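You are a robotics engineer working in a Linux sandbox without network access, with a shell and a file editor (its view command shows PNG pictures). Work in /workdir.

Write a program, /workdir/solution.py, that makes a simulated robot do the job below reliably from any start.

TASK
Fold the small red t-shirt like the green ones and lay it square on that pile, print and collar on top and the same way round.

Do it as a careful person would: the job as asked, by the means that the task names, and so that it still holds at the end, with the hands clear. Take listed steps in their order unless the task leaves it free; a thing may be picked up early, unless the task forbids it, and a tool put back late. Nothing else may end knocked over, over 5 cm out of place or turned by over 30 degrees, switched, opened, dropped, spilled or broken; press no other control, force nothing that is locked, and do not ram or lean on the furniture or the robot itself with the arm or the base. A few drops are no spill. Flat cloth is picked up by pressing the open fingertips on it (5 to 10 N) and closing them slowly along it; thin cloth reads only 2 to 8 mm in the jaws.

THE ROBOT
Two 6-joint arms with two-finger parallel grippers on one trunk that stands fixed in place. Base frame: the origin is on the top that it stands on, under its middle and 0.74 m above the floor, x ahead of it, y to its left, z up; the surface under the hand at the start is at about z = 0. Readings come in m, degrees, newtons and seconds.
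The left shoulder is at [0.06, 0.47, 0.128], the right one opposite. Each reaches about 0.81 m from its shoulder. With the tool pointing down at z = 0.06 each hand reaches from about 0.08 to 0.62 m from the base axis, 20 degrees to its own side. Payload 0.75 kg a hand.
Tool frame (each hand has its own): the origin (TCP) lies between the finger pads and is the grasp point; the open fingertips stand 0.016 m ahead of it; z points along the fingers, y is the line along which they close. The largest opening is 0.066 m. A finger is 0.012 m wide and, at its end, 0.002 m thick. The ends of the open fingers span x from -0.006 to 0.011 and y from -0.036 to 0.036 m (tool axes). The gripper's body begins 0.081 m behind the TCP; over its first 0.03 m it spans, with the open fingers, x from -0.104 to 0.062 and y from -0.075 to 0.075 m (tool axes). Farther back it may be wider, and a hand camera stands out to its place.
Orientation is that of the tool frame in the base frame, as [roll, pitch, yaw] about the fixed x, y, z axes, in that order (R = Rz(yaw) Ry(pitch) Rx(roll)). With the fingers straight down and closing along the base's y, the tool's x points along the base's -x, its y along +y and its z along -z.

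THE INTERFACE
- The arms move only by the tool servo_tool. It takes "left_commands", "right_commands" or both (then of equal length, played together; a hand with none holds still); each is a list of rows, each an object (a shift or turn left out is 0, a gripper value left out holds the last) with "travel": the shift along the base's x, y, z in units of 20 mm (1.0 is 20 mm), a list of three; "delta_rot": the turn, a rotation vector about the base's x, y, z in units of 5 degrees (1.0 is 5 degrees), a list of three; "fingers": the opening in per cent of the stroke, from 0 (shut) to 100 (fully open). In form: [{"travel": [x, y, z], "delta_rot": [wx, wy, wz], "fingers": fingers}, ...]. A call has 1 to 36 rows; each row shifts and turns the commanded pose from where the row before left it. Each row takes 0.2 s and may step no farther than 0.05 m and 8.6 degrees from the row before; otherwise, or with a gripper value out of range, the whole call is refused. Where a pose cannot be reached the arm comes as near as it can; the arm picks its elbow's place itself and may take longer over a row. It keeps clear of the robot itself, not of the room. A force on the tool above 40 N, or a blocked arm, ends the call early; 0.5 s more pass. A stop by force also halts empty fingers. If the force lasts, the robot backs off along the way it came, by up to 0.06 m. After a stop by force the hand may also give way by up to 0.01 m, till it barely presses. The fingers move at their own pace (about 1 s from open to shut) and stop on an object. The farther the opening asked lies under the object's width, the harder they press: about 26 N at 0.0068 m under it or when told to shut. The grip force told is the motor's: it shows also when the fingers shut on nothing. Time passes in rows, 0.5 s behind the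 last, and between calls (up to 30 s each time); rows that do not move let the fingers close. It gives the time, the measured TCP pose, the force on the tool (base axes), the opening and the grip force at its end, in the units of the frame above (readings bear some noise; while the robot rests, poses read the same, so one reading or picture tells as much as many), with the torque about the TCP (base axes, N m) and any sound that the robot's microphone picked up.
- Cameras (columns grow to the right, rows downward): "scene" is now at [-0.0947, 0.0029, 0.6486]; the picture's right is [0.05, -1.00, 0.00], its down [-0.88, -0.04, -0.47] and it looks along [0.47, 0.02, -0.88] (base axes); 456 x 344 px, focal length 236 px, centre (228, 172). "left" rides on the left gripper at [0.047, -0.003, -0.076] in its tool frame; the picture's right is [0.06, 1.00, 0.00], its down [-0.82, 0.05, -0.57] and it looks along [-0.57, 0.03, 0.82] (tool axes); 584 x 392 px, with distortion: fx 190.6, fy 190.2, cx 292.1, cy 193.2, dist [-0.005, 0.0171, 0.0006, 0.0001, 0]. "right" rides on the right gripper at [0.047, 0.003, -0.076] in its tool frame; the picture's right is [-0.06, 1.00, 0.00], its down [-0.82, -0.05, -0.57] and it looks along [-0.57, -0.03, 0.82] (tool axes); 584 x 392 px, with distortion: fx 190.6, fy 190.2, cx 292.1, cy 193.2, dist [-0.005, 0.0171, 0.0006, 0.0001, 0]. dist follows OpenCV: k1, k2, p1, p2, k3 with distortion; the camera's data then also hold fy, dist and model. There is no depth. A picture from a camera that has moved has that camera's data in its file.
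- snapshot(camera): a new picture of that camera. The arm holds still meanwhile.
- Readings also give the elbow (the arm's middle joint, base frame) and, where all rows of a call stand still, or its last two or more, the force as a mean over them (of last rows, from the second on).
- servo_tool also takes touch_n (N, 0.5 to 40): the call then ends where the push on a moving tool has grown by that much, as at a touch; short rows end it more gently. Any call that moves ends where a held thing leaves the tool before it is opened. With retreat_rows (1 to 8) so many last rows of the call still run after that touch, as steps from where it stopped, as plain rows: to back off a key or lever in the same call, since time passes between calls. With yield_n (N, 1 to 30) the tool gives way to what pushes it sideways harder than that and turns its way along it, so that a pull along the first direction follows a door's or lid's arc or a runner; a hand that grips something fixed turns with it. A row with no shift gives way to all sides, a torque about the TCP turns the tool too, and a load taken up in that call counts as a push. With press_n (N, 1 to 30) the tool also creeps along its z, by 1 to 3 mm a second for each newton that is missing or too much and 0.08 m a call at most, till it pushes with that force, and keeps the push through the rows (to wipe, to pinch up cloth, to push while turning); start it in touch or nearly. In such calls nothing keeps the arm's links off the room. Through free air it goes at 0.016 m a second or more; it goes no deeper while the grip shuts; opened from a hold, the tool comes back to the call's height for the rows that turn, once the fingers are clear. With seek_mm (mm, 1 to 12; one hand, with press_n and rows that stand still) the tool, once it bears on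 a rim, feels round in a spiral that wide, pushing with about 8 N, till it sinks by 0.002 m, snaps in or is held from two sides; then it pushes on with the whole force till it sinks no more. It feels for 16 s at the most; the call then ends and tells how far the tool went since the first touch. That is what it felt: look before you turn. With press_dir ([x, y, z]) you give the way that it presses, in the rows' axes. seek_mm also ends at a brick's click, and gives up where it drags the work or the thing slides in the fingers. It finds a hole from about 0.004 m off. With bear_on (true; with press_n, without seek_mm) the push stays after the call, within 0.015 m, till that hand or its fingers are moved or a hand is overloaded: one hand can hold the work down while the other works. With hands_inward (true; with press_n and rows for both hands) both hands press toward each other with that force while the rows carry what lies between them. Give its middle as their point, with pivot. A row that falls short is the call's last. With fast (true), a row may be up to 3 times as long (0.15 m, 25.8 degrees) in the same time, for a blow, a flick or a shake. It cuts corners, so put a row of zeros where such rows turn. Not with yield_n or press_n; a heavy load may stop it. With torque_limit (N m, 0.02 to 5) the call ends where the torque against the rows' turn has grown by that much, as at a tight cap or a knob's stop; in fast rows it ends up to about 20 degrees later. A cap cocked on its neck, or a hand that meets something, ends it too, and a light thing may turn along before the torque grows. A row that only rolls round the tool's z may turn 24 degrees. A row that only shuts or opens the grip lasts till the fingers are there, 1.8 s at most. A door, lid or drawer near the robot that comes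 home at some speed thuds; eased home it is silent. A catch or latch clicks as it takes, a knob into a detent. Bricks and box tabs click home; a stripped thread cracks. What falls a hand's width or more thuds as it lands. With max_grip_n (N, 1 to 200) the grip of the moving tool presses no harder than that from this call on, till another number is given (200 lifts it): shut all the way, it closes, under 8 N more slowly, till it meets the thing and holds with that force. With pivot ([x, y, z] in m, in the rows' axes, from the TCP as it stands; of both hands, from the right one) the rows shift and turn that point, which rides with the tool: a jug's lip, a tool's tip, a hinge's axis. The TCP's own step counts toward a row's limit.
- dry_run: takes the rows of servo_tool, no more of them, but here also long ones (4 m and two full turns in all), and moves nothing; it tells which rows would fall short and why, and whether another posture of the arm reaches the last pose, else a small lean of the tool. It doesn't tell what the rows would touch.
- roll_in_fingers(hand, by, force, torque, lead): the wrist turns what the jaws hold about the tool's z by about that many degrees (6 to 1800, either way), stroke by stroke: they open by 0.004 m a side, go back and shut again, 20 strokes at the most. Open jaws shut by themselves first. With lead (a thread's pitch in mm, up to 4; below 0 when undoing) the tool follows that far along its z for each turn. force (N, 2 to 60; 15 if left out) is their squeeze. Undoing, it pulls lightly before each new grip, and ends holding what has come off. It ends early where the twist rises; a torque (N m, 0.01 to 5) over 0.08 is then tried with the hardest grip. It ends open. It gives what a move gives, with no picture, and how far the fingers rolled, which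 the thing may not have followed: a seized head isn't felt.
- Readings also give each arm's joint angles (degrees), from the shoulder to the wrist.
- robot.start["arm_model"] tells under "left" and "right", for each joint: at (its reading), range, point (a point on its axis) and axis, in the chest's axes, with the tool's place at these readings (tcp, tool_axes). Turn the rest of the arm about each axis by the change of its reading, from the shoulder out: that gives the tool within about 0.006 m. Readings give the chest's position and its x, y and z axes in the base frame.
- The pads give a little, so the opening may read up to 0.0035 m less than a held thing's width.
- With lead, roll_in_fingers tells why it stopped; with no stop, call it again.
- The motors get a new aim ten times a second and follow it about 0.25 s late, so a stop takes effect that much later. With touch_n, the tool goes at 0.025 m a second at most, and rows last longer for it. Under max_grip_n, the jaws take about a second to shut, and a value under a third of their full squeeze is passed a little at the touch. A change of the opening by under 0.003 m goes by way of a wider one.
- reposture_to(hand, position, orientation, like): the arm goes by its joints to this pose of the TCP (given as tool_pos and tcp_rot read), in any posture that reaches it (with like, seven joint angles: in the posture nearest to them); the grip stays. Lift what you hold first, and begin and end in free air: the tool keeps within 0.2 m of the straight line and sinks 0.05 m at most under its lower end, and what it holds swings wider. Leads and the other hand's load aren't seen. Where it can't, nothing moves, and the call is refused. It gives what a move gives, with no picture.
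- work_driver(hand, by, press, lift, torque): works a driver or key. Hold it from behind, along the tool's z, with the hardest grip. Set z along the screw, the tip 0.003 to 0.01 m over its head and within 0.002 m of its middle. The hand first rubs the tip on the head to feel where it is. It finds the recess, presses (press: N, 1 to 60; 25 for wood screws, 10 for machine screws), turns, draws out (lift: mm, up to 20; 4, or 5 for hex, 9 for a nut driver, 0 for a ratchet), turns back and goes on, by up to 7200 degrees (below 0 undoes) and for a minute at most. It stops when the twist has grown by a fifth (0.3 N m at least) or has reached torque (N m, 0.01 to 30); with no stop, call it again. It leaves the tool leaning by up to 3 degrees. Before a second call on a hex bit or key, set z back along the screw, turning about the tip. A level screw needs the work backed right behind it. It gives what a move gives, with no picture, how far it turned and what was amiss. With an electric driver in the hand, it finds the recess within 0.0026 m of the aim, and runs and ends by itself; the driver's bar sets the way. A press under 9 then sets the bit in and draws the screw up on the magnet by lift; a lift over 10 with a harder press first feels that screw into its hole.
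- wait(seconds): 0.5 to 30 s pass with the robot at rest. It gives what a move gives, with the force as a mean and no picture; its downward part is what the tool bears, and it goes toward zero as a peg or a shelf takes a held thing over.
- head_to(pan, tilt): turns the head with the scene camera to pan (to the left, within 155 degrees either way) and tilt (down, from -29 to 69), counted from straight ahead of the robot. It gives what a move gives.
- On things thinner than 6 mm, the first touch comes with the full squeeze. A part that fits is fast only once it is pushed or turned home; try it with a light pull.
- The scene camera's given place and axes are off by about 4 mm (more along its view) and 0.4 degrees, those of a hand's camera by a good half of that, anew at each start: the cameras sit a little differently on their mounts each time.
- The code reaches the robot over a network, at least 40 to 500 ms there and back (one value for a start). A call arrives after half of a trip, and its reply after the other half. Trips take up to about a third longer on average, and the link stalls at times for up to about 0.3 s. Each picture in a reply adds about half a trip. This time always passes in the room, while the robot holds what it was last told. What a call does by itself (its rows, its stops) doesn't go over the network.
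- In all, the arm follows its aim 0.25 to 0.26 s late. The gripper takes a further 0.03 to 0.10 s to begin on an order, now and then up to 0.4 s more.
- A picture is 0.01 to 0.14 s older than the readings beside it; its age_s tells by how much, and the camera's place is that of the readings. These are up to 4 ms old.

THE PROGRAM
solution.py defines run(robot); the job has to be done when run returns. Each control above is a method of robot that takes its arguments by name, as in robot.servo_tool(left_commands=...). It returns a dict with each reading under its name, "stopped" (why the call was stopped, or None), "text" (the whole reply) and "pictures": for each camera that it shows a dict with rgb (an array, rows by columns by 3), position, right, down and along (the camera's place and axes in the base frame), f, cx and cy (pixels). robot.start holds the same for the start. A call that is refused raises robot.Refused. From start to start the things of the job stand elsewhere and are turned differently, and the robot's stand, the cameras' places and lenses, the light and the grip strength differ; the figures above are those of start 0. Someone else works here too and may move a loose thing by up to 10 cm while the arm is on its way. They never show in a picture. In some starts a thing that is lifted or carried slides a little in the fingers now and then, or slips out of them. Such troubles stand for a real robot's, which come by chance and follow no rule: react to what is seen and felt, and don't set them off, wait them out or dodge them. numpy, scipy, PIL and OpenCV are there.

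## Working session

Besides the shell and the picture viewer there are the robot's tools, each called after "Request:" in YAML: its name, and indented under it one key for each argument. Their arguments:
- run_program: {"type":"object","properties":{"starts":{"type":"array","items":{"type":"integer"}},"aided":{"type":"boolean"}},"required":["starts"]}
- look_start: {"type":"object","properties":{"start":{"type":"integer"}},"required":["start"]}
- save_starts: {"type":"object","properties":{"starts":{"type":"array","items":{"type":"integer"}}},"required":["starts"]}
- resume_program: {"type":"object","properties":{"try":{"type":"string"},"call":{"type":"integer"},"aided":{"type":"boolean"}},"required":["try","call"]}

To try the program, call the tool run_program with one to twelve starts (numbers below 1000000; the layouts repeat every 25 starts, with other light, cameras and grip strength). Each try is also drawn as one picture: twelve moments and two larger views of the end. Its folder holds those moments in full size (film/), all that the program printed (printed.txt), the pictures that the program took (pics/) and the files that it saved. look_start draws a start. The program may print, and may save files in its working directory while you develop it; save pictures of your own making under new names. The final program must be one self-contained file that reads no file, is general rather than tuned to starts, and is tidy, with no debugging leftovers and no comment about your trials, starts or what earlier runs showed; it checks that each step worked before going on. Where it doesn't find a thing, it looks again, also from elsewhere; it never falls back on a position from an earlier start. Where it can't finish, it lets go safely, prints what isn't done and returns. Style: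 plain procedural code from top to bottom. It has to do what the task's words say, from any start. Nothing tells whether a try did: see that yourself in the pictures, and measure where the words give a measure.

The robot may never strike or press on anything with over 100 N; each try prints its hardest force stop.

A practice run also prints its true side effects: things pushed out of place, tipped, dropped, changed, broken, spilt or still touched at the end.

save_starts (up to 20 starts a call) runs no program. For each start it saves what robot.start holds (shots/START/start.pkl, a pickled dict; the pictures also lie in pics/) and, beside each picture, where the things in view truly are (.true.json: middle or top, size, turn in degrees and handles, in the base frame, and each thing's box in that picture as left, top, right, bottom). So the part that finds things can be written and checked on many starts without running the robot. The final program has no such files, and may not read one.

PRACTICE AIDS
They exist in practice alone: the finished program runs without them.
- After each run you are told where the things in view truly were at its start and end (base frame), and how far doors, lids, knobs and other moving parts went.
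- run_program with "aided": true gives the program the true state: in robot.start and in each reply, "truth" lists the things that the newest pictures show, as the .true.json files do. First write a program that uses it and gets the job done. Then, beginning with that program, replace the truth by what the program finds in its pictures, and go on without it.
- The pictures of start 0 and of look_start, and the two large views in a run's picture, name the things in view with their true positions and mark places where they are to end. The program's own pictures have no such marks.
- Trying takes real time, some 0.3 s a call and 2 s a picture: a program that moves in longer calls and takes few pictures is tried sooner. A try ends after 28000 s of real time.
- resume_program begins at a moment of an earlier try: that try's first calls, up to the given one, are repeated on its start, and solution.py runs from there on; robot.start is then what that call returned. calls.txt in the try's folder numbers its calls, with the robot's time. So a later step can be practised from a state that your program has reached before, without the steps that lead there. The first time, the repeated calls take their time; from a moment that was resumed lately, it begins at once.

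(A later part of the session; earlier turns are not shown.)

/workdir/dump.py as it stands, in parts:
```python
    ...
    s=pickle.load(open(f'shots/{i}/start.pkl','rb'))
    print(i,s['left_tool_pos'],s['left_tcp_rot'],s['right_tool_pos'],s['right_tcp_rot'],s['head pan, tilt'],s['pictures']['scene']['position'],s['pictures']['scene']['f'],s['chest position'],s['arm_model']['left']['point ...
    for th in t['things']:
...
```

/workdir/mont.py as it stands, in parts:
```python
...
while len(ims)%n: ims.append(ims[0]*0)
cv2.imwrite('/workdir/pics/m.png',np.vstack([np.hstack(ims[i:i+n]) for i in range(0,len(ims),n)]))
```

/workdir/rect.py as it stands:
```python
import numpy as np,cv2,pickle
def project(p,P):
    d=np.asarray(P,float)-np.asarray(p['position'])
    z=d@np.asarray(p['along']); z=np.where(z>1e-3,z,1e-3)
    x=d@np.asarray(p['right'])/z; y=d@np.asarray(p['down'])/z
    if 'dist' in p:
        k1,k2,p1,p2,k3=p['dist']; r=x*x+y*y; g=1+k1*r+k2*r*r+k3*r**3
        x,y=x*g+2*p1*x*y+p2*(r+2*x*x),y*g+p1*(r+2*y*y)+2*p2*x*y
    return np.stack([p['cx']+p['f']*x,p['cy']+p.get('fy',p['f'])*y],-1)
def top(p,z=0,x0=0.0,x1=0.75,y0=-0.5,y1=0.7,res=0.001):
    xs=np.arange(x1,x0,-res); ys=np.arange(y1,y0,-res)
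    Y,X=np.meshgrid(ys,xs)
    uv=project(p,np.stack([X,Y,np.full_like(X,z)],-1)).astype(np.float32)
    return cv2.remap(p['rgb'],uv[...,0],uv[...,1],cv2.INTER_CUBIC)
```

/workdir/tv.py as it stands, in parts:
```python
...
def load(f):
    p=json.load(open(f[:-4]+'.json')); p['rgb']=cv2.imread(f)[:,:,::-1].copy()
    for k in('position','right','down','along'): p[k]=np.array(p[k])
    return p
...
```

Request:
run_program:
  starts: [0,1,2,3,5,7,9,10,11]
  aided: true

```text
start 0: the program ran to its end; ended at 101 s after 71 calls; force stops 0; side effects: none; picture: runs/005_start0/film.png
truly, at the start (base frame, m): small red t-shirt middle [0.392, -0.041, 0.002], its own corners (two of the hem, then the upper outer ends) [[0.232, -0.277, 0.002], [0.117, 0.035, 0.002], [0.412, 0.236, 0.003], [0.587, -0.238, 0.003]], the middle of its top edge [0.582, 0.029, 0.002], 100% lying open; folded green t-shirt middle [0.414, 0.424, 0.031], turned -108.0 degrees; folded green t-shirt middle [0.423, 0.425, 0.01], turned -110.0 degrees; blue work shorts middle [0.325, -0.528, 0.027], its own corners (two of the hem, then the upper outer ends) [[0.363, -0.485, 0.002], [0.236, -0.49, 0.001], [0.296, -0.487, 0.013], [0.325, -0.439, 0.001]], the middle of its top edge [0.184, -0.504, 0.034], 24% lying open
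truly, at the end (base frame, m): small red t-shirt middle [0.447, 0.046, 0.015], its own corners (two of the hem, then the upper outer ends) [[0.536, 0.049, 0.014], [0.547, 0.077, 0.006], [0.423, 0.04, 0.014], [0.468, 0.089, 0.018]], the middle of its top edge [0.561, 0.068, 0.002], 26% lying open; blue work shorts middle [0.325, -0.528, 0.027], its own corners (two of the hem, then the upper outer ends) [[0.363, -0.485, 0.002], [0.236, -0.49, 0.001], [0.296, -0.487, 0.013], [0.325, -0.439, 0.001]], the middle of its top edge [0.184, -0.504, 0.034], 24% lying open; folded green t-shirt middle [0.414, 0.424, 0.031], turned -108.0 degrees; folded green t-shirt middle [0.423, 0.425, 0.01], turned -110.0 degrees
truly, parts that move: brown sample box right back ear turns from 90 (shut) to 0 (open) degrees: 0 at the start, 0 to 0 on the way, 0 at the end; brown sample box right lid wing turns from 90 (shut) to 0 (open) degrees: 0 at the start, 0 to 0 on the way, 0 at the end; brown sample box right side turns from 90 (shut) to 0 (open) degrees: 0 at the start, 0 to 0 on the way, 0 at the end; brown sample box right front ear turns from 90 (shut) to 0 (open) degrees: -0 at the start, -0 to -0 on the way, -0 at the end

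start 1: the program ran to its end; ended at 65 s after 32 calls; force stops 0; side effects: none; picture: runs/005_start1/film.png
truly, at the start (base frame, m): small red t-shirt middle [0.382, -0.046, 0.002], its own corners (two of the hem, then the upper outer ends) [[0.13, -0.18, 0.002], [0.175, 0.15, 0.002], [0.529, 0.189, 0.003], [0.462, -0.311, 0.003]], the middle of its top edge [0.583, -0.073, 0.002], 100% lying open; folded green t-shirt middle [0.314, 0.426, 0.031], turned -99.0 degrees; folded green t-shirt middle [0.324, 0.423, 0.01], turned -102.0 degrees; blue work shorts middle [0.325, -0.528, 0.027], its own corners (two of the hem, then the upper outer ends) [[0.363, -0.485, 0.002], [0.236, -0.49, 0.001], [0.296, -0.487, 0.013], [0.325, -0.439, 0.001]], the middle of its top edge [0.184, -0.504, 0.034], 24% lying open
truly, at the end (base frame, m): small red t-shirt middle [0.34, -0.017, 0.005], its own corners (two of the hem, then the upper outer ends) [[0.082, -0.077, 0.002], [0.144, 0.084, 0.019], [0.432, -0.075, 0.016], [0.39, -0.253, 0.001]], the middle of its top edge [0.543, -0.037, 0.002], 77% lying open; folded green t-shirt middle [0.314, 0.426, 0.031], turned -99.0 degrees; folded green t-shirt middle [0.324, 0.423, 0.01], turned -102.0 degrees; blue work shorts middle [0.325, -0.528, 0.027], its own corners (two of the hem, then the upper outer ends) [[0.363, -0.485, 0.002], [0.236, -0.49, 0.001], [0.295, -0.487, 0.013], [0.325, -0.439, 0.001]], the middle of its top edge [0.184, -0.504, 0.034], 24% lying open
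truly, parts that move: brown sample box right back ear turns from 90 (shut) to 0 (open) degrees: 0 at the start, 0 to 0 on the way, 0 at the end; brown sample box right lid wing turns from 90 (shut) to 0 (open) degrees: 0 at the start, 0 to 0 on the way, 0 at the end; brown sample box right side turns from 90 (shut) to 0 (open) degrees: 0 at the start, 0 to 0 on the way, 0 at the end
old_side
    far: (edge_along(patch, shirt["hem"] + 0.018 * along, out), along)}
          ~~~~~~~~~~^^^^^^^^^^^^^^^^^^^^^^^^^^^^^^^^^^^^^^^^^^
  File "solution.py", line 240, in edge_along
    raise RuntimeError("the shirt does not lie as expected")
RuntimeError: the shirt does not lie as expected

start 2: the program ran to its end; ended at 108 s after 81 calls; force stops 0; side effects: none; picture: runs/005_start2/film.png
truly, at the start (base frame, m): small red t-shirt middle [0.38, -0.025, 0.002], its own corners (two of the hem, then the upper outer ends) [[0.152, -0.197, 0.002], [0.145, 0.136, 0.002], [0.489, 0.23, 0.003], [0.5, -0.275, 0.003]], the middle of its top edge [0.583, -0.02, 0.002], 100% lying open; folded green t-shirt middle [0.303, 0.406, 0.031], turned -87.0 degrees; folded green t-shirt middle [0.314, 0.412, 0.01], turned -89.0 degrees; blue work shorts middle [0.325, -0.528, 0.027], its own corners (two of the hem, then the upper outer ends) [[0.363, -0.485, 0.002], [0.236, -0.49, 0.001], [0.295, -0.488, 0.013], [0.325, -0.439, 0.001]], the middle of its top edge [0.184, -0.504, 0.034], 24% lying open
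truly, at the end (base frame, m): small red t-shirt middle [0.406, 0.017, 0.015], its own corners (two of the hem, then the upper outer ends) [[0.494, -0.019, 0.031], [0.489, 0.021, 0.026], [0.405, -0.004, 0.018], [0.433, 0.066, 0.011]], the middle of its top edge [0.52, -0.003, 0.002], 26% lying open; blue work shorts middle [0.325, -0.528, 0.027], its own corners (two of the hem, then the upper outer ends) [[0.363, -0.485, 0.002], [0.236, -0.49, 0.001], [0.295, -0.488, 0.013], [0.325, -0.439, 0.001]], the middle of its top edge [0.184, -0.504, 0.034], 24% lying open; folded green t-shirt middle [0.303, 0.406, 0.031], turned -87.0 degrees; folded green t-shirt middle [0.314, 0.412, 0.01], turned -89.0 degrees
truly, parts that move: brown sample box right back ear turns from 90 (shut) to 0 (open) degrees: 0 at the start, 0 to 0 on the way, 0 at the end; brown sample box right lid wing turns from 90 (shut) to 0 (open) degrees: 0 at the start, 0 to 0 on the way, 0 at the end; brown sample box right side turns from 90 (shut) to 0 (open) degrees: 0 at the start, 0 to 0 on the way, 0 at the end

start 3: the program ran to its end; ended at 45 s after 30 calls; force stops 0; side effects: none; picture: runs/005_start3/film.png
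truly, at the start (base frame, m): small red t-shirt middle [0.416, 0.153, 0.002], its own corners (two of the hem, then the upper outer ends) [[0.175, 0.001, 0.002], [0.195, 0.333, 0.002], [0.546, 0.397, 0.003], [0.515, -0.106, 0.003]], the middle of its top edge [0.619, 0.14, 0.002], 100% lying open; folded green t-shirt middle [0.29, 0.603, 0.031], turned -78.0 degrees; folded green t-shirt middle [0.3, 0.616, 0.01], turned -80.0 degrees; blue work shorts middle [0.325, -0.328, 0.027], its own corners (two of the hem, then the upper outer ends) [[0.363, -0.285, 0.002], [0.236, -0.29, 0.001], [0.295, -0.288, 0.013], [0.325, -0.239, 0.001]], the middle of its top edge [0.184, -0.304, 0.034], 24% lying open
truly, at the end (base frame, m): small red t-shirt middle [0.413, 0.141, 0.002], its own corners (two of the hem, then the upper outer ends) [[0.178, -0.014, 0.003], [0.189, 0.317, 0.002], [0.539, 0.388, 0.002], [0.511, -0.112, 0.003]], the middle of its top edge [0.614, 0.131, 0.002], 100% lying open; blue work shorts middle [0.325, -0.328, 0.027], its own corners (two of the hem, then the upper outer ends) [[0.363, -0.285, 0.002], [0.236, -0.29, 0.001], [0.295, -0.288, 0.013], [0.325, -0.239, 0.001]], the middle of its top edge [0.184, -0.304, 0.034], 24% lying open
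d((point, within_reach(hand, point, leaned(turn, out, t * swing)), None))
                               ~~~~~~~~~~~~^^^^^^^^^^^^^^^^^^^^^^^^^^^^^^^^^^^^^^^^^^^
  File "solution.py", line 60, in within_reach
    raise RuntimeError("the shirt is out of reach")
RuntimeError: the shirt is out of reach

start 5: the program ran to its end; ended at 109 s after 71 calls; force stops 0; side effects: none; picture: runs/005_start5/film.png
truly, at the start (base frame, m): small red t-shirt middle [0.412, 0.048, 0.002], its own corners (two of the hem, then the upper outer ends) [[0.149, -0.062, 0.002], [0.224, 0.262, 0.002], [0.58, 0.268, 0.003], [0.467, -0.224, 0.003]], the middle of its top edge [0.61, 0.002, 0.002], 100% lying open; folded green t-shirt middle [0.295, 0.535, 0.031], turned -79.0 degrees; folded green t-shirt middle [0.306, 0.547, 0.01], turned -82.0 degrees; blue work shorts middle [0.325, -0.428, 0.027], its own corners (two of the hem, then the upper outer ends) [[0.363, -0.385, 0.002], [0.236, -0.39, 0.001], [0.296, -0.387, 0.013], [0.325, -0.339, 0.001]], the middle of its top edge [0.184, -0.404, 0.034], 24% lying open
truly, at the end (base frame, m): small red t-shirt middle [0.436, -0.035, 0.012], its own corners (two of the hem, then the upper outer ends) [[0.527, -0.048, 0.009], [0.509, -0.023, 0.012], [0.497, -0.101, 0.014], [0.455, 0.013, 0.014]], the middle of its top edge [0.561, -0.025, 0.002], 28% lying open; blue work shorts middle [0.325, -0.428, 0.027], its own corners (two of the hem, then the upper outer ends) [[0.363, -0.385, 0.002], [0.236, -0.39, 0.001], [0.296, -0.387, 0.013], [0.325, -0.339, 0.001]], the middle of its top edge [0.184, -0.404, 0.034], 24% lying open

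start 7: the program ran to its end; ended at 29 s after 16 calls; force stops 0; side effects: child shirt is still touched; picture: runs/005_start7/film.png
truly, at the start (base frame, m): small red t-shirt middle [0.439, 0.158, 0.002], its own corners (two of the hem, then the upper outer ends) [[0.227, -0.033, 0.002], [0.191, 0.298, 0.002], [0.526, 0.421, 0.003], [0.58, -0.081, 0.003]], the middle of its top edge [0.641, 0.18, 0.002], 100% lying open; blue work shorts middle [0.325, -0.328, 0.027], its own corners (two of the hem, then the upper outer ends) [[0.363, -0.285, 0.002], [0.236, -0.29, 0.001], [0.296, -0.287, 0.013], [0.325, -0.239, 0.001]], the middle of its top edge [0.184, -0.304, 0.034], 24% lying open; folded green t-shirt middle [0.294, 0.633, 0.031], turned -87.0 degrees
truly, at the end (base frame, m): small red t-shirt middle [0.444, 0.111, 0.002], its own corners (two of the hem, then the upper outer ends) [[0.221, -0.05, 0.002], [0.212, 0.276, 0.002], [0.555, 0.364, 0.002], [0.552, -0.112, 0.025]], the middle of its top edge [0.644, 0.112, 0.002], 100% lying open; blue work shorts middle [0.325, -0.328, 0.027], its own corners (two of the hem, then the upper outer ends) [[0.363, -0.285, 0.002], [0.236, -0.29, 0.001], [0.296, -0.287, 0.013], [0.325, -0.239, 0.001]], the middle of its top edge [0.184, -0.304, 0.034], 24% lying open
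d((point, within_reach(hand, point, leaned(turn, out, t * swing)), None))
                               ~~~~~~~~~~~~^^^^^^^^^^^^^^^^^^^^^^^^^^^^^^^^^^^^^^^^^^^
  File "solution.py", line 60, in within_reach
    raise RuntimeError("the shirt is out of reach")
RuntimeError: the shirt is out of reach

start 9: the program ran to its end; ended at 70 s after 38 calls; force stops 0; side effects: none; picture: runs/005_start9/film.png
truly, at the start (base frame, m): small red t-shirt middle [0.341, -0.077, 0.002], its own corners (two of the hem, then the upper outer ends) [[0.103, -0.235, 0.002], [0.116, 0.098, 0.002], [0.464, 0.17, 0.002], [0.446, -0.334, 0.003]], the middle of its top edge [0.544, -0.085, 0.002], 100% lying open; folded green t-shirt middle [0.304, 0.317, 0.031], turned -92.0 degrees; folded green t-shirt middle [0.314, 0.319, 0.01], turned -94.0 degrees
truly, at the end (base frame, m): small red t-shirt middle [0.369, -0.061, 0.002], its own corners (two of the hem, then the upper outer ends) [[0.131, -0.216, 0.002], [0.145, 0.103, 0.002], [0.487, 0.183, 0.002], [0.475, -0.316, 0.002]], the middle of its top edge [0.571, -0.067, 0.002], 100% lying open; folded green t-shirt middle [0.304, 0.317, 0.031], turned -92.0 degrees; folded green t-shirt middle [0.314, 0.319, 0.01], turned -94.0 degrees; blue work shorts middle [0.325, -0.578, 0.027], its own corners (two of the hem, then the upper outer ends) [[0.363, -0.535, 0.002], [0.236, -0.54, 0.001], [0.295, -0.538, 0.013], [0.325, -0.489, 0.001]], the middle of its top edge [0.184, -0.554, 0.034], 24% lying open; brown sample box right back ear middle [0.352, 0.629, 0.002], turned to 0.0 degrees (shut 90.0, open 0.0); brown sample box right lid wing middle [0.449, 0.639, 0.002], turned to 0.0 degrees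 (shut 90.0, open 0.0); brown sample box right side middle [0.253, 0.629, 0.002], turned to 0.0 degrees (shut 90.0, open 0.0); brown sample box right front ear middle [0.153, 0.629, 0.002], turned to -0.0 degrees (shut 90.0, open 0.0)
truly, parts that move: brown sample box right lid wing turns from 90 (shut) to 0 (open) degrees: 0 at the start, 0 to 0 on the way, 0 at the end; brown sample box right back ear turns from 90 (shut) to 0 (open) degrees: 0 at the start, 0 to 0 on the way, 0 at the end; brown sample box right side turns from 90 (shut) to 0 (open) degrees: 0 at the start, 0 to 0 on the way, 0 at the end; brown sample box right front ear turns from 90 (shut) to 0 (open) degrees: -0 at the start, -0 to -0 on the way, -0 at the end

start 10: the program ran to its end; ended at 82 s after 45 calls; force stops 0; side effects: none; picture: runs/005_start10/film.png
truly, at the start (base frame, m): small red t-shirt middle [0.341, -0.033, 0.002], its own corners (two of the hem, then the upper outer ends) [[0.148, -0.243, 0.002], [0.08, 0.083, 0.002], [0.402, 0.238, 0.003], [0.505, -0.256, 0.003]], the middle of its top edge [0.539, 0.009, 0.002], 100% lying open; folded green t-shirt middle [0.371, 0.443, 0.031], turned -82.0 degrees; folded green t-shirt middle [0.383, 0.453, 0.01], turned -85.0 degrees; blue work shorts middle [0.325, -0.528, 0.027], its own corners (two of the hem, then the upper outer ends) [[0.363, -0.485, 0.002], [0.236, -0.49, 0.001], [0.295, -0.488, 0.013], [0.325, -0.439, 0.001]], the middle of its top edge [0.184, -0.504, 0.034], 24% lying open
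truly, at the end (base frame, m): small red t-shirt middle [0.363, 0.055, 0.005], its own corners (two of the hem, then the upper outer ends) [[0.148, -0.101, 0.002], [0.146, 0.101, 0.025], [0.459, 0.045, 0.016], [0.498, -0.154, 0.001]], the middle of its top edge [0.559, 0.105, 0.002], 78% lying open; blue work shorts middle [0.325, -0.528, 0.027], its own corners (two of the hem, then the upper outer ends) [[0.363, -0.485, 0.002], [0.236, -0.49, 0.001], [0.295, -0.488, 0.013], [0.325, -0.439, 0.001]], the middle of its top edge [0.184, -0.504, 0.034], 24% lying open
truly, parts that move: brown sample box right back ear turns from 90 (shut) to 0 (open) degrees: 0 at the start, 0 to 0 on the way, 0 at the end; brown sample box right lid wing turns from 90 (shut) to 0 (open) degrees: 0 at the start, 0 to 0 on the way, 0 at the end; brown sample box right side turns from 90 (shut) to 0 (open) degrees: 0 at the start, 0 to 0 on the way, 0 at the end; brown sample box right front ear turns from 90 (shut) to 0 (open) degrees: -0 at the start, -0 to -0 on the way, -0 at the end
d((point, within_reach(hand, point, leaned(turn, out, t * swing)), None))
                               ~~~~~~~~~~~~^^^^^^^^^^^^^^^^^^^^^^^^^^^^^^^^^^^^^^^^^^^
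  File "solution.py", line 60, in within_reach
    raise RuntimeError("the shirt is out of reach")
RuntimeError: the shirt is out of reach

start 11: the program ran to its end; ended at 69 s after 38 calls; force stops 0; side effects: none; picture: runs/005_start11/film.png
truly, at the start (base frame, m): small red t-shirt middle [0.437, -0.019, 0.002], its own corners (two of the hem, then the upper outer ends) [[0.181, -0.145, 0.002], [0.236, 0.183, 0.002], [0.592, 0.211, 0.003], [0.509, -0.287, 0.003]], the middle of its top edge [0.637, -0.052, 0.002], 100% lying open; folded green t-shirt middle [0.376, 0.416, 0.031], turned -118.0 degrees; folded green t-shirt middle [0.385, 0.42, 0.01], turned -121.0 degrees; blue work shorts middle [0.325, -0.528, 0.027], its own corners (two of the hem, then the upper outer ends) [[0.363, -0.485, 0.002], [0.236, -0.49, 0.001], [0.295, -0.488, 0.013], [0.325, -0.439, 0.001]], the middle of its top edge [0.184, -0.504, 0.034], 24% lying open
truly, at the end (base frame, m): small red t-shirt middle [0.424, 0.022, 0.002], its own corners (two of the hem, then the upper outer ends) [[0.18, -0.11, 0.002], [0.211, 0.209, 0.002], [0.568, 0.259, 0.002], [0.497, -0.231, 0.001]], the middle of its top edge [0.621, -0.003, 0.002], 100% lying open; folded green t-shirt middle [0.376, 0.416, 0.031], turned -118.0 degrees; folded green t-shirt middle [0.385, 0.42, 0.01], turned -121.0 degrees; blue work shorts middle [0.325, -0.528, 0.027], its own corners (two of the hem, then the upper outer ends) [[0.363, -0.485, 0.002], [0.236, -0.49, 0.001], [0.295, -0.488, 0.013], [0.325, -0.439, 0.001]], the middle of its top edge [0.184, -0.504, 0.034], 24% lying open; brown sample box right back ear middle [0.352, 0.679, 0.002], turned to 0.0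 degrees (shut 90.0, open 0.0); brown sample box right lid wing middle [0.449, 0.689, 0.002], turned to 0.0 degrees (shut 90.0, open 0.0); brown sample box right side middle [0.253, 0.679, 0.002], turned to 0.0 degrees (shut 90.0, open 0.0)
truly, parts that move: brown sample box right back ear turns from 90 (shut) to 0 (open) degrees: 0 at the start, 0 to 0 on the way, 0 at the end; brown sample box right lid wing turns from 90 (shut) to 0 (open) degrees: 0 at the start, 0 to 0 on the way, 0 at the end; brown sample box right side turns from 90 (shut) to 0 (open) degrees: 0 at the start, 0 to 0 on the way, 0 at the end
```

```bash
cd /workdir/runs; cut -c1-220 005_start2/log.txt
```

```text
/workdir/runs/005_start2
variant 2 {'bite': 0.022, 'over': 0.008, 'tilt': 0, 'lay': 35}
#1 servo_tool t=2.4 real=3 | l n=9 tip [383 419 298] lag [ 3 -1 -2] F [-0.8, 0.8, -2.1] w 65.9 | r n=9 tip [ 383 -421  298] lag [ 3 -1 -2] F [-1.8, 0.0, -1.7] w 65.9
#2 head_to t=3.6 real=4
#3 snapshot t=None real=6 scene
side 1 slide [ 0.         -0.03851026  0.        ]
#4 servo_tool t=6.5 real=9 | r n=10 tip [ 374 -154   42] lag [1 2 7] F [0.6, 0.5, 1.5] w 19.5
#5 servo_tool t=8.1 real=24 | r n=5 tip [ 373 -155    2] lag [1 1 8] F [0.6, 0.5, 6.9] w 19.5
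#6 servo_tool t=9.4 real=53 | r n=4 tip [ 372 -203    2] lag [0 6 8] F [3.4, 4.9, 8.7] w 19.5
#7 servo_tool t=10.2 real=67 | r n=1 tip [ 367 -213   16] lag [-6 -4 -8] F [0.4, 0.7, -3.5] w 19.5
#8 servo_tool t=13.0 real=71 | l n=11 tip [383 419 300] lag [ 3 -1  0] F [0.4, 0.7, -0.8] w 65.9 | r n=11 tip [ 382 -419  300] lag [2 1 0] F [-1.7, -0.1, -2.8] w 19.5
#9 head_to t=14.1 real=72
#10 snapshot t=None real=74 scene
{'hem': array([ 0.15099048, -0.07764956,  0.        ]), 'along': array([0.99965732, 0.02617695, 0.        ]), 'across': array([-0.02617695,  0.99965732,  0.        ]), 'length': np.float64(0.4359082235502595), 'half_widt
#11 servo_tool t=18.5 real=80 | l n=18 tip [454 171  45] lag [-2  0  5] F [-0.2, 0.2, 1.7] w 30.0 | r n=18 tip [163  77  43] lag [-2 -6  3] F [-0.6, 1.5, 1.1] w 30.4
#12 snapshot t=None real=81 left
hand_error left [ 1.6 22.4 24.9] [-6.2 -9.8  1.6] 0.71
#13 servo_tool t=23.1 real=86 | l n=19 tip [383 421 298] lag [ 3  1 -2] F [0.7, -0.4, -1.9] w 30.0 | r n=19 tip [ 379 -420  299] lag [-1  0 -1] F [-2.9, -0.5, -3.4] w 30.4
#14 head_to t=24.2 real=88
#15 snapshot t=None real=89 scene
#16 servo_tool t=28.5 real=95 | l n=18 tip [452 171  43] lag [-4  1  3] F [0.3, -0.5, 0.8] w 30.0 | r n=18 tip [161  82  43] lag [-4 -2  3] F [0.4, 0.5, 1.7] w 30.4
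#17 snapshot t=None real=96 left
hand_error left [ 2.1  5.2 -7.8] [-4.2 -4.8  1.2] 0.69
#18 snapshot t=None real=97 right
hand_error right [ 2.  -0.8 24.4] [-6.1  3.8 -0.8] 0.81
#19 servo_tool t=30.0 real=104 | l n=3 tip [450 169  18] lag [-3  3  0] F [-4.7, 3.6, 0.0] w 30.0 | r n=3 tip [162  80   5] lag [  0  -4 -13] F [1.5, 8.6, -0.6] w 30.4
#20 servo_tool t=31.7 real=139 | l n=3 tip [457 163   4] lag [ 0  1 15] F [-5.1, 5.3, 17.4] w 29.3 | r n=3 tip [164  89   4] lag [ 0  0 15] F [-1.4, -8.1, 15.9] w 30.0
#21 snapshot t=None real=142 left
#22 snapshot t=None real=146 right
#23 servo_tool t=35.4 real=212 | l n=7 tip [457 158   3] lag [ 0 -4 14] F [1.2, -1.8, 15.2] w 2.0 | r n=7 tip [165  93   3] lag [ 2  4 14] F [0.0, 0.5, 12.0] w 2.3
#24 snapshot t=None real=214 left
#25 snapshot t=None real=218 right
#26 snapshot t=None real=221 scene
track [-0.    0.01  0.  ] [-0.003  0.026 -0.055] 315 0.79
radii {'left': np.float64(0.13029333050678393), 'right': np.float64(0.05090050708546751)} {'left': np.float64(0.13199999999999998), 'right': np.float64(0.053000000000000026)}
#27 servo_tool t=38.0 real=257 | l n=8 tip [482 230  50] lag [ -4   2 -11] F [6.6, -3.3, -0.6] w 2.0 | r n=8 tip [189 203  59] lag [ 2 -5 -3] F [-0.1, -2.8, 0.0] w 2.0
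#28 snapshot t=None real=259 scene
track [ 0.014  0.165 -0.152] [ 0.007  0.148 -0.211] 180 0.92
#29 servo_tool t=41.3 real=301 | l n=12 tip [431 -23  20] lag [-4  3  5] F [0.0, -0.5, 1.8] w 2.0 | r n=12 tip [172 107   8] lag [ 1 -2 -7] F [1.7, 5.6, 0.6] w 2.0
#30 servo_tool t=42.0 real=312 | l n=1 tip [433 -26  11] lag [-6  4  1] F [-3.3, 7.9, -0.1] w 2.0 | r n=1 tip [172 106   8] lag [  1  -6 -14] F [1.5, 0.2, -0.4] w 2.0
#31 snapshot t=None real=314 scene
#32 snapshot t=None real=318 left
#33 snapshot t=None real=321 right
#34 servo_tool t=45.5 real=364 | l n=5 tip [428 -66  12] lag [ -2   8 -23] F [4.2, -10.1, -1.3] w 23.8 | r n=5 tip [163  67  39] lag [ 0  0 -9] F [0.4, 3.9, -1.4] w 23.8
#35 servo_tool t=49.9 real=381 | l n=19 tip [383 419 298] lag [ 3 -1 -2] F [-0.4, 0.8, -2.0] w 23.8 | r n=19 tip [ 379 -415  301] lag [-1  5  1] F [-2.5, -1.1, -2.8] w 23.8
#36 head_to t=51.0 real=383
#37 snapshot t=None real=384 scene
#38 servo_tool t=55.4 real=389 | l n=18 tip [120 -95  46] lag [-5  3  6] F [-0.9, 1.5, 0.7] w 29.6 | r n=18 tip [ 398 -223   46] lag [-2  0  6] F [1.0, 0.8, 1.2] w 30.0
#39 snapshot t=None real=390 right
hand_error right [ 4.1 -0.4 -7.4] [ 1.9  0.6 -0.4] 0.96
#40 snapshot t=None real=391 left
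hand_error left [1.8 3.7 9.8] [ 2.2 -0.5 -0.3] 0.77
#41 servo_tool t=56.9 real=396 | l n=3 tip [118 -95   9] lag [-5  5 -9] F [0.2, -8.1, -1.1] w 29.6 | r n=3 tip [ 394 -222   23] lag [-1  1  5] F [0.6, 0.1, 0.5] w 30.0
#42 servo_tool t=58.1 real=410 | l n=3 tip [ 123 -107    7] lag [-5  0 18] F [-1.7, 7.7, 15.3] w 30.4 | r n=3 tip [ 396 -221    2] lag [-1  4 13] F [-1.4, -0.5, 14.9] w 29.3
#43 snapshot t=None real=414 right
#44 snapshot t=None real=416 left
#45 servo_tool t=65.6 real=529 | l n=7 tip [ 126 -109    7] lag [-2 -3 18] F [-1.9, 5.6, 13.4] w 4.7 | r n=7 tip [ 397 -218    2] lag [ 0  7 13] F [-0.7, 2.3, 14.6] w 1.6
#46 snapshot t=None real=531 right
#47 snapshot t=None real=534 left
#48 snapshot t=None real=537 scene
track [-0.002 -0.01   0.   ] [-0.003 -0.002  0.   ] 212 0.97
radii {'right': np.float64(0.1415217694599332), 'left': np.float64(0.08079484802437284)} {'right': np.float64(0.13499999999999998), 'left': np.float64(0.06099999999999999)}
#49 servo_tool t=69.5 real=583 | l n=13 tip [152  54  19] lag [-4  4  0] F [2.4, -3.6, -1.4] w 2.0 | r n=13 tip [448  58  13] lag [ 0 -3 -1] F [-3.6, -6.7, 0.5] w 1.6
#50 servo_tool t=70.3 real=595 | l n=1 tip [155  51  20] lag [-5  6  2] F [-2.2, 2.5, 0.6] w 2.0 | r n=1 tip [448  59  12] lag [ 0 -5 -3] F [-3.8, -9.4, 0.1] w 1.6
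#51 snapshot t=None real=597 scene
#52 snapshot t=None real=600 right
#53 snapshot t=None real=603 left
#54 servo_tool t=72.8 real=628 | l n=5 tip [164  92  41] lag [-4  3 -2] F [1.9, -3.5, -1.9] w 23.8 | r n=5 tip [456 102  31] lag [-1 -6 -9] F [-3.4, -5.6, 0.6] w 23.8
#55 servo_tool t=77.0 real=639 | l n=18 tip [380 417 304] lag [ 0 -3  4] F [-3.9, 0.6, -2.5] w 23.8 | r n=18 tip [ 382 -419  296] lag [ 2  1 -4] F [0.2, 0.1, -3.3] w 23.8
#56 head_to t=78.1 real=641
#57 snapshot t=None real=642 scene
#58 servo_tool t=82.5 real=648 | l n=18 tip [155 129  47] lag [-2  2  7] F [-0.1, -0.5, 1.5] w 37.8 | r n=18 tip [145   9  48] lag [-1 -2  8] F [0.3, 0.6, 1.9] w 37.4
#59 snapshot t=None real=649 left
hand_error left [-1.5 13.3  0.9] [ 0.8 -3.9 -0.2] 0.8
#60 snapshot t=None real=650 right
hand_error right [-0.9 -3.  -8.9] [-6.  -4.6  0. ] 0.88
#61 servo_tool t=84.0 real=655 | l n=3 tip [154 118  22] lag [-5  4  4] F [-1.2, 1.8, 0.8] w 37.8 | r n=3 tip [144  13  24] lag [-3 -1  6] F [1.4, 1.1, 0.3] w 37.4
#62 servo_tool t=85.4 real=679 | l n=3 tip [160 103  12] lag [-3 -6 23] F [-2.8, 8.1, 26.2] w 37.1 | r n=3 tip [148  21  13] lag [-2  7 24] F [-1.4, -7.5, 19.4] w 37.1
#63 snapshot t=None real=682 left
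#64 snapshot t=None real=687 right
#65 servo_tool t=88.9 real=728 | l n=7 tip [170 102  12] lag [ 8 -7 23] F [2.0, 0.8, 21.5] w 2.3 | r n=7 tip [159  21  11] lag [10  7 22] F [2.5, 0.0, 14.9] w 2.7
#66 snapshot t=None real=731 left
#67 snapshot t=None real=734 right
#68 snapshot t=None real=737 scene
track [-0.01   0.002  0.   ] [-0.    -0.001  0.004] 160 1.0
radii {'left': np.float64(0.18872472027785928), 'right': np.float64(0.18080858756416512)} {'left': np.float64(0.18370907054291677), 'right': np.float64(0.17270907054291673)}
#69 servo_tool t=91.3 real=765 | l n=7 tip [166 105 145] lag [-4  3 -4] F [0.3, 0.0, -2.2] w 2.0 | r n=7 tip [157  18 136] lag [ -3  -3 -13] F [-1.0, 0.2, -2.6] w 2.7
#70 snapshot t=None real=767 scene
track [-0.069  0.013  0.   ] [-0.044  0.006 -0.004] 123 0.99
#71 servo_tool t=94.5 real=801 | l n=12 tip [494  42  35] lag [-4  1  4] F [0.2, 0.3, 1.0] w 2.0 | r n=12 tip [468 -43  29] lag [-2 -2 -2] F [-5.7, -3.5, 0.6] w 2.7
#72 servo_tool t=95.3 real=810 | l n=1 tip [496  42  27] lag [-6  1 -1] F [-7.3, 3.4, 0.4] w 2.0 | r n=1 tip [470 -41  30] lag [-3 -1 -2] F [-7.0, -4.3, 0.6] w 2.7
#73 snapshot t=None real=811 scene
#74 snapshot t=None real=813 left
#75 snapshot t=None real=815 right
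#76 servo_tool t=97.8 real=832 | l n=5 tip [539  37  34] lag [ -8   4 -18] F [0.1, 0.5, -2.3] w 24.2 | r n=5 tip [512 -49  52] lag [-5  0 -5] F [-8.6, -4.2, -0.2] w 23.8
#77 servo_tool t=102.4 real=839 | l n=20 tip [381 418 301] lag [ 1 -2  1] F [3.6, -0.2, 2.1] w 24.2 | r n=20 tip [ 383 -416  300] lag [3 4 0] F [3.1, 0.7, 0.8] w 23.8
#78 head_to t=103.5 real=840
#79 snapshot t=None real=841 scene
#80 servo_tool t=107.5 real=844 | l n=16 tip [413  52 130] lag [-4  2  0] F [-5.0, 5.9, -1.3] w 65.9
#81 snapshot t=None real=845 left
```

```bash
cd /workdir; cat > rv.py <<'E'
# rv.py cols run start:call,call ... [box=x0,x1,y0,y1,z]; 'p' = parked scene pictures, 'h' = hand pictures
import sys,pickle,cv2,numpy as np
from rect import *
n=int(sys.argv[1]); run=sys.argv[2]; box=[0.05,0.68,-0.32,0.38,0.004]; ims=[]; W=1600//n; crop=None
for a in sys.argv[3:]:
    if a.startswith('box='): box=[float(x) for x in a[4:].split(',')]; continue
    if a.startswith('crop='): crop=[int(x) for x in a[5:].split(',')]; continue
    if a.startswith('run='): run=a[4:]; continue
    s,cs=a.split(':'); R=pickle.load(open(f'runs/{run}_start{s}/rec.pkl','rb'))
    sel=[]
    for c in cs.split(','):
        if c[0]=='p': 
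            q=[r for r in R if r[1]=='scene' and r[3]['left_tool_pos'][2]>0.27 and r[3]['right_tool_pos'][2]>0.27]
            sel+=q if c=='p' else [q[int(c[1:])]] if -len(q)<=int(c[1:])<len(q) else [None]
        elif c[0]=='-': sel.append(R[int(c)])
        else: sel+=[r for r in R if r[0]==int(c)]
    for r in sel:
        H=int(W*(box[1]-box[0])/(box[3]-box[2]))
        if r is None: ims.append(np.zeros((H,W,3),np.uint8)); continue
        if r[1]=='scene' and crop: i=r[2]['rgb'][crop[2]:crop[3],crop[0]:crop[1]]
        elif r[1]=='scene': i=top(r[2],box[4],*box[:4],res=(box[3]-box[2])/W)
        else: 
            w=min(292,int(196*W/H)); i=r[2]['rgb'][:,292-w:292+w]
        i=cv2.resize(np.clip(i[:,:,::-1]*1.25,0,255).astype(np.uint8),(W,H),interpolation=cv2.INTER_CUBIC)
        cv2.putText(i,f's{s} #{r[0]} {r[1]}',(5,16),0,0.5,(0,255,255),1); ims.append(i)
while len(ims)%n: ims.append(ims[0]*0)
cv2.imwrite('/workdir/pics/m.png',np.vstack([np.hstack(ims[i:i+n]) for i in range(0,len(ims),n)]))
E
python3 rv.py 5 005 0:p-3,p-2,p-1,-1 1:p-1 2:p-3,p-2,p-1,-1 10:p-1 5:p-3,p-2,p-1,-1 11:p-1; grep -h hand_error runs/005*/log.txt | awk '{printf "%s; ", $0} NR%2==0{print ""}' | sed 's/hand_error//g; s/  */ /g'; grep -h -v -E '^(#|hand_e|track|radii|\{|/work|side|variant)' runs/005*/log.txt | grep -v -E '^ ' | sort | uniq -c;  grep -h -o -E 'w [0-9.]+ [a-z].*' runs/005*/log.txt | cut -c1-200
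```

```text
 left [ 1.1 -1.2 -1.6] [-1.5 0.3 -0.7] 0.9; right [ 9.9 -8.8 -0.5] [-2.5 -2.1 -1.1] 0.9; 
 right [ 5. -4.6 -4.2] [-1.8 0.7 -0.8] 0.96; left [-2.3 -1.4 1.2] [-1.5 0.1 -2.8] 0.74; 
 left [ 6.7 2.4 10.2] [ 3.5 0. -2.5] 0.89; right [-3.4 -9.5 -8.2] [-7.3 -5.4 -1.4] 0.83; 
 left [2.9 2.2 0.6] [ 1.5 0.8 -1.1] 0.97; right [ 4.6 7.1 -1.1] [-1.6 -1.5 1.6] 0.91; 
 left [ 3.7 -3.2 -1.5] [-3. -1.1 5.1] 0.88; right [ 8.2 -11.2 2. ] [-2.9 2.2 -2.1] 0.93; 
 right [ 2.5 -1.2 -1.6] [ 0.5 3.8 -1.6] 0.97; left [ 2.6 10.1 -8.2] [-3.2 2.1 3.1] 0.83; 
 right [ 2.7 6.8 -2.8] [-0.2 -0.8 -1.8] 1.0; left [ 5.7 10.8 0.9] [-0.1 1. 3.5] 0.88; 
 right [ 4.3 5.6 -1.8] [ 0.8 0.1 -1.1] 1.0; left [ 5.3 10.7 2.7] [0.4 1.1 3.5] 0.88; 
 left [ 1.6 22.4 24.9] [-6.2 -9.8 1.6] 0.71; left [ 2.1 5.2 -7.8] [-4.2 -4.8 1.2] 0.69; 
 right [ 2. -0.8 24.4] [-6.1 3.8 -0.8] 0.81; right [ 4.1 -0.4 -7.4] [ 1.9 0.6 -0.4] 0.96; 
 left [1.8 3.7 9.8] [ 2.2 -0.5 -0.3] 0.77; left [-1.5 13.3 0.9] [ 0.8 -3.9 -0.2] 0.8; 
 right [-0.9 -3. -8.9] [-6. -4.6 0. ] 0.88; right [ 3.4 2.7 -5. ] [ 1.2 -0.4 -2.2] 1.0; 
 left [-2.9 -2.1 1.5] [-1.1 1.7 1.2] 0.88; right [ 2.7 2.4 -4.8] [ 1.2 -0.6 -1.8] 0.99; 
 left [-2.6 -2.2 1.2] [-1.1 1.6 1.4] 0.89; right [-1.1 13.2 -7. ] [ 3.2 0.3 -0.2] 1.0; 
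 left [-3.5 3.2 -2.7] [-0.8 0.1 -1.8] 0.92; left [-3.7 -3.4 -7.3] [-2.1 3. -1.3] 0.92; 
 right [ -1.8 13.9 -13.4] [ 3.8 -4.4 -0.7] 0.89; left [-1.2 -1.2 -5.6] [ 3. -0.4 -2.3] 0.98; 
 right [-3.2 16.1 -0.2] [-2.7 -1.6 1.9] 0.98; right [ 7.8 2.7 -9.6] [-1.4 -1.7 2.8] 1.0; 
 left [ 0.7 -1.2 4.7] [ 0. -0.8 0.9] 0.92; left [ 1.5 7.9 -7.3] [-0.3 0.3 -1.3] 1.0; 
 right [-0.6 4. 2.5] [ 0.2 0.9 -7.9] 0.94; left [ 1.2 8.5 -5.6] [-0.3 0.6 -1.1] 1.0; 
 right [-1.1 3.7 3.2] [ 0.2 0.9 -7.8] 0.97;       4 
      1 RuntimeError: the shirt does not lie as expected
      3 RuntimeError: the shirt is out of reach
      4 Traceback (most recent call last):
w 23.8 the left forearm leant on something, up to 4 N
w 8.6 stopped in row 4 (right hand): the held thing left the tool; the commanded pose is now the measured one
w 15.7 stopped in row 3 (left hand): the held thing left the tool; the commanded pose is now the measured one
w 1.6 stopped in row 4 (left hand): the held thing left the tool; the commanded pose is now the measured one
```

View /workdir/pics/m.png

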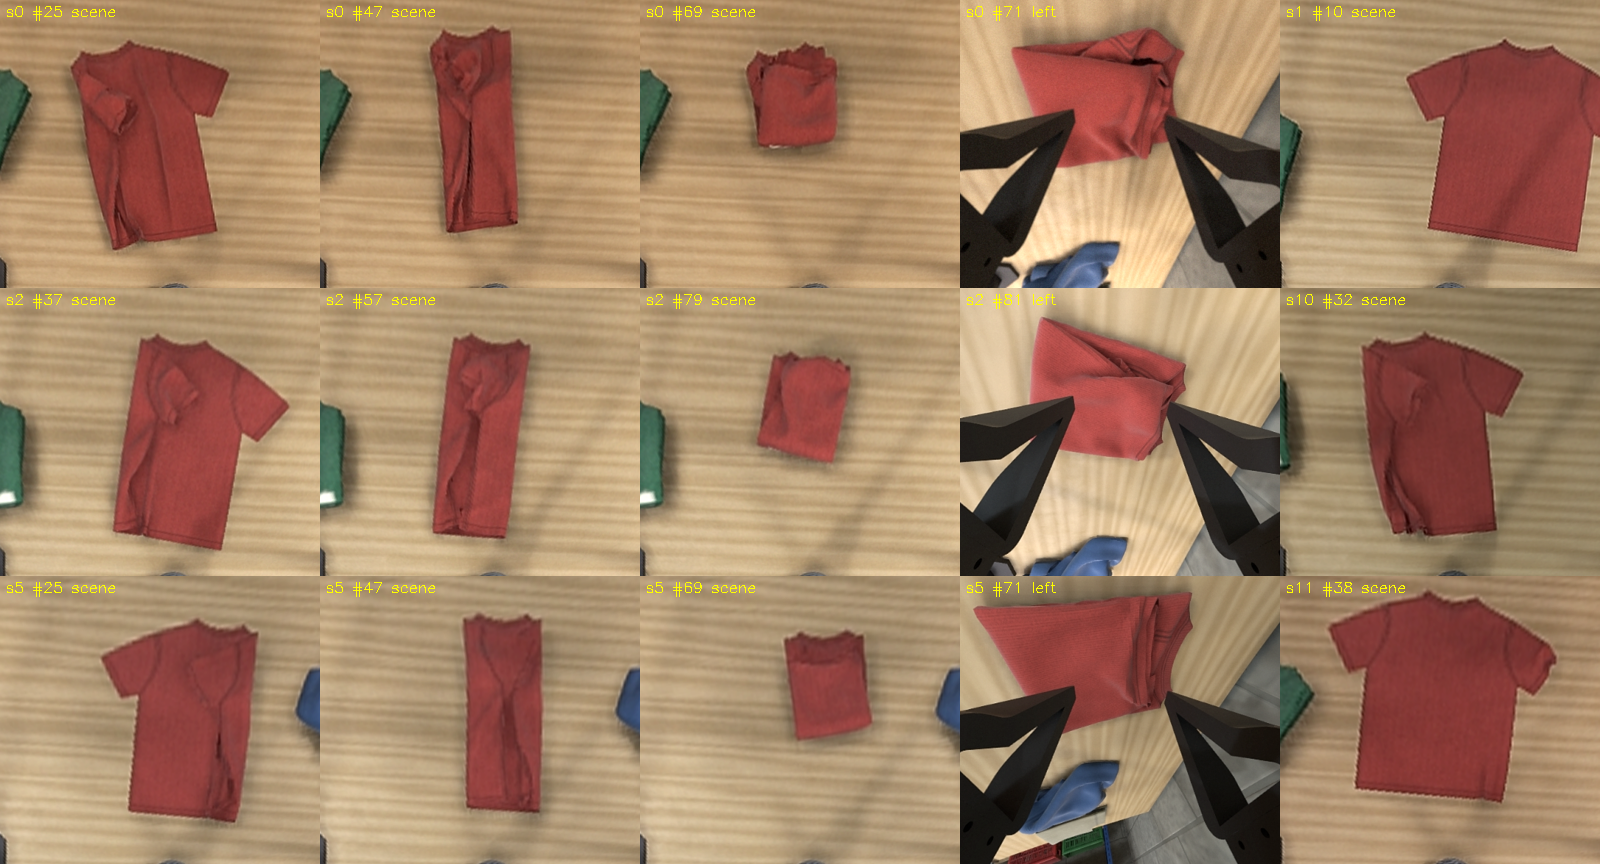

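```bash
cd /workdir; for s in 3 7 9 11 1 10; do echo "== $s $(grep variant runs/005_start$s/log.txt)"; grep -E '^#.*servo' runs/005_start$s/log.txt | grep -E 'n=7 |left the' | sed 's/servo_tool//; s/real=[0-9]*//; s/  */ /g' | cut -c1-215; done; python3 rv.py 5 005 2:21,24,32,22,25,33,44,47,53,63,66,74,64,67,75
```

```text
== 3 variant 3 {'bite': 0.03, 'over': -0.004, 'tilt': 0, 'lay': 35}
#11 t=18.8 | l n=7 tip [202 14 2] lag [ 3 -3 13] F [-0.6, 2.3, 17.7] w 0.0 | r n=7 tip [489 -86 1] lag [ 1 0 12] F [1.7, 1.3, 11.7] w 1.4
#25 t=39.8 | l n=7 tip [200 10 2] lag [ 2 0 13] F [-0.9, 1.3, 3.6] w 15.7 | r n=7 tip [489 -90 2] lag [ 3 -3 13] F [-1.0, 0.1, 1.6] w 15.7 stopped in row 3 (left hand): the held thing left the tool; the commanded po
== 7 variant 7 {'bite': 0.02, 'over': 0.008, 'tilt': 8, 'lay': 35}
#11 t=24.9 | l n=7 tip [249 -26 1] lag [-1 -1 12] F [0.7, -3.4, 16.7] w 1.5 | r n=7 tip [547 -68 4] lag [ 1 2 15] F [-4.3, -2.8, 8.6] w 1.9
#15 t=28.3 | l n=11 tip [240 -61 16] lag [ 38 198 -43] F [2.0, -3.1, 0.1] w 0.0 | r n=11 tip [ 532 -103 15] lag [ 30 153 -48] F [-4.4, -3.4, -0.1] w 1.6 stopped in row 4 (left hand): the held thing left the tool; th
== 9 variant 9 {'bite': 0.03, 'over': -0.004, 'tilt': 0, 'lay': 35}
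#18 t=34.6 | l n=7 tip [459 150 2] lag [ 3 1 13] F [-3.2, 2.8, 11.8] w 1.1 | r n=7 tip [164 80 2] lag [ 1 1 13] F [-0.1, -2.8, 12.4] w 0.0
#32 t=58.8 | l n=7 tip [461 151 2] lag [ 4 3 13] F [-2.4, 2.6, 12.2] w 1.5 | r n=7 tip [166 85 2] lag [ 1 2 13] F [-1.6, -6.1, 12.9] w 0.0
== 11 variant 11 {'bite': 0.022, 'over': 0.008, 'tilt': 0, 'lay': 35}
#18 t=31.3 | l n=7 tip [201 -95 1] lag [ 3 -1 12] F [-1.5, 4.7, 10.5] w 0.0 | r n=7 tip [ 482 -203 1] lag [ 1 7 12] F [-0.8, 1.8, 12.5] w 2.4
#32 t=56.4 | l n=7 tip [ 199 -105 1] lag [ 2 0 12] F [-1.6, 6.1, 9.7] w 0.0 | r n=7 tip [ 481 -200 1] lag [ 1 6 12] F [-0.6, 0.3, 14.0] w 2.2
== 1 variant 1 {'bite': 0.02, 'over': 0.008, 'tilt': 8, 'lay': 35}
#18 t=37.5 | l n=7 tip [495 85 4] lag [ 5 0 15] F [-1.2, 2.0, 14.3] w 2.5 | r n=7 tip [187 47 6] lag [-3 3 17] F [-1.1, -6.8, 16.7] w 3.6
== 10 variant 10 {'bite': 0.02, 'over': 0.008, 'tilt': 8, 'lay': 35}
#18 t=40.6 | l n=7 tip [400 212 -2] lag [1 0 9] F [-0.9, 1.8, 10.4] w 2.1 | r n=7 tip [123 78 1] lag [-4 2 12] F [0.7, -2.5, 12.0] w 5.5
#40 t=76.1 | l n=7 tip [154 -95 4] lag [ 2 -2 15] F [-0.5, 2.0, 0.2] w 8.9 | r n=7 tip [ 453 -122 2] lag [-2 0 13] F [-2.2, -1.5, 2.4] w 8.6 stopped in row 4 (right hand): the held thing left the tool; the commanded
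#44 t=80.8 | l n=7 tip [ 166 -160 62] lag [0 0 0] F [0.6, 7.5, 0.1] w 8.6 | r n=7 tip [ 459 -230 56] lag [ 2 2 -4] F [6.1, 3.5, -1.4] w 8.4
```

View /workdir/pics/m.png

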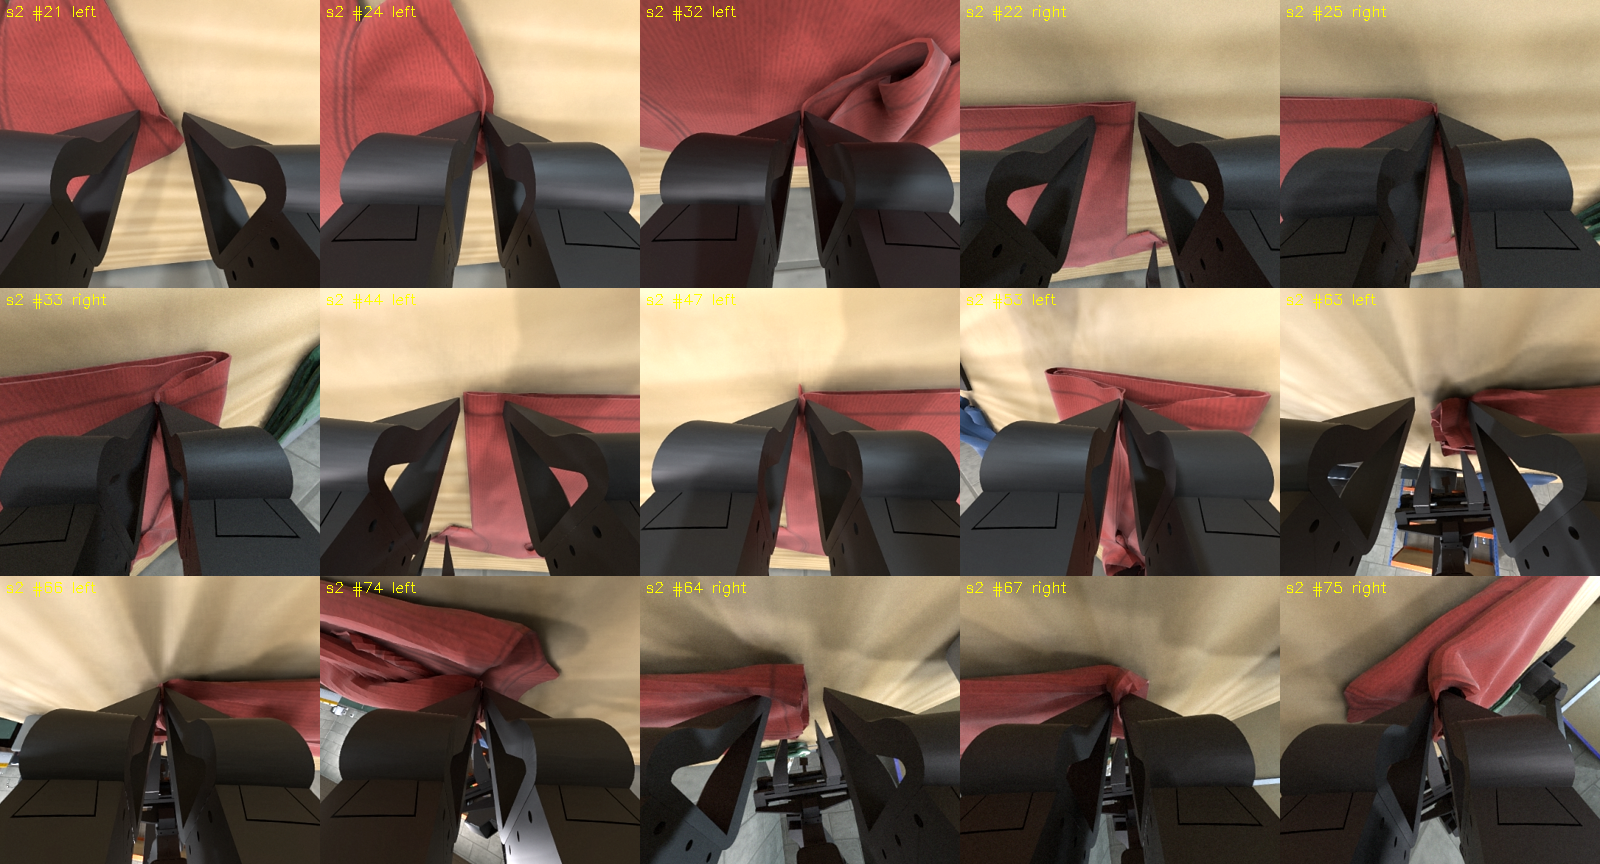

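```bash
cd /workdir; cat > zv.py <<'E'
# zoom on fingertips: zv.py cols run start:calls
import sys,pickle,cv2,numpy as np
n=int(sys.argv[1]); run=sys.argv[2]; ims=[]; W=1600//n
for a in sys.argv[3:]:
    if a.startswith('run='): run=a[4:]; continue
    s,cs=a.split(':'); R=pickle.load(open(f'runs/{run}_start{s}/rec.pkl','rb'))
    for c in cs.split(','):
        for r in R:
            if r[0]==int(c):
                i=cv2.resize(r[2]['rgb'][85:235,192:392,::-1],(W,W*3//4),interpolation=cv2.INTER_CUBIC)
                i=(255*(i/255)**0.75).astype(np.uint8)
                cv2.putText(i,f's{s} #{r[0]} {r[1]}',(5,16),0,0.5,(255,0,0),1); ims.append(i)
while len(ims)%n: ims.append(ims[0]*0)
cv2.imwrite('/workdir/pics/m.png',np.vstack([np.hstack(ims[i:i+n]) for i in range(0,len(ims),n)]))
E
python3 zv.py 6 005 3:10,13 9:17,20 11:17,20,31,34 7:10,13 1:17,20 10:17,20,39,42 0:10,13,32,35 5:10,13,32,35
```

```text
(no output)
```

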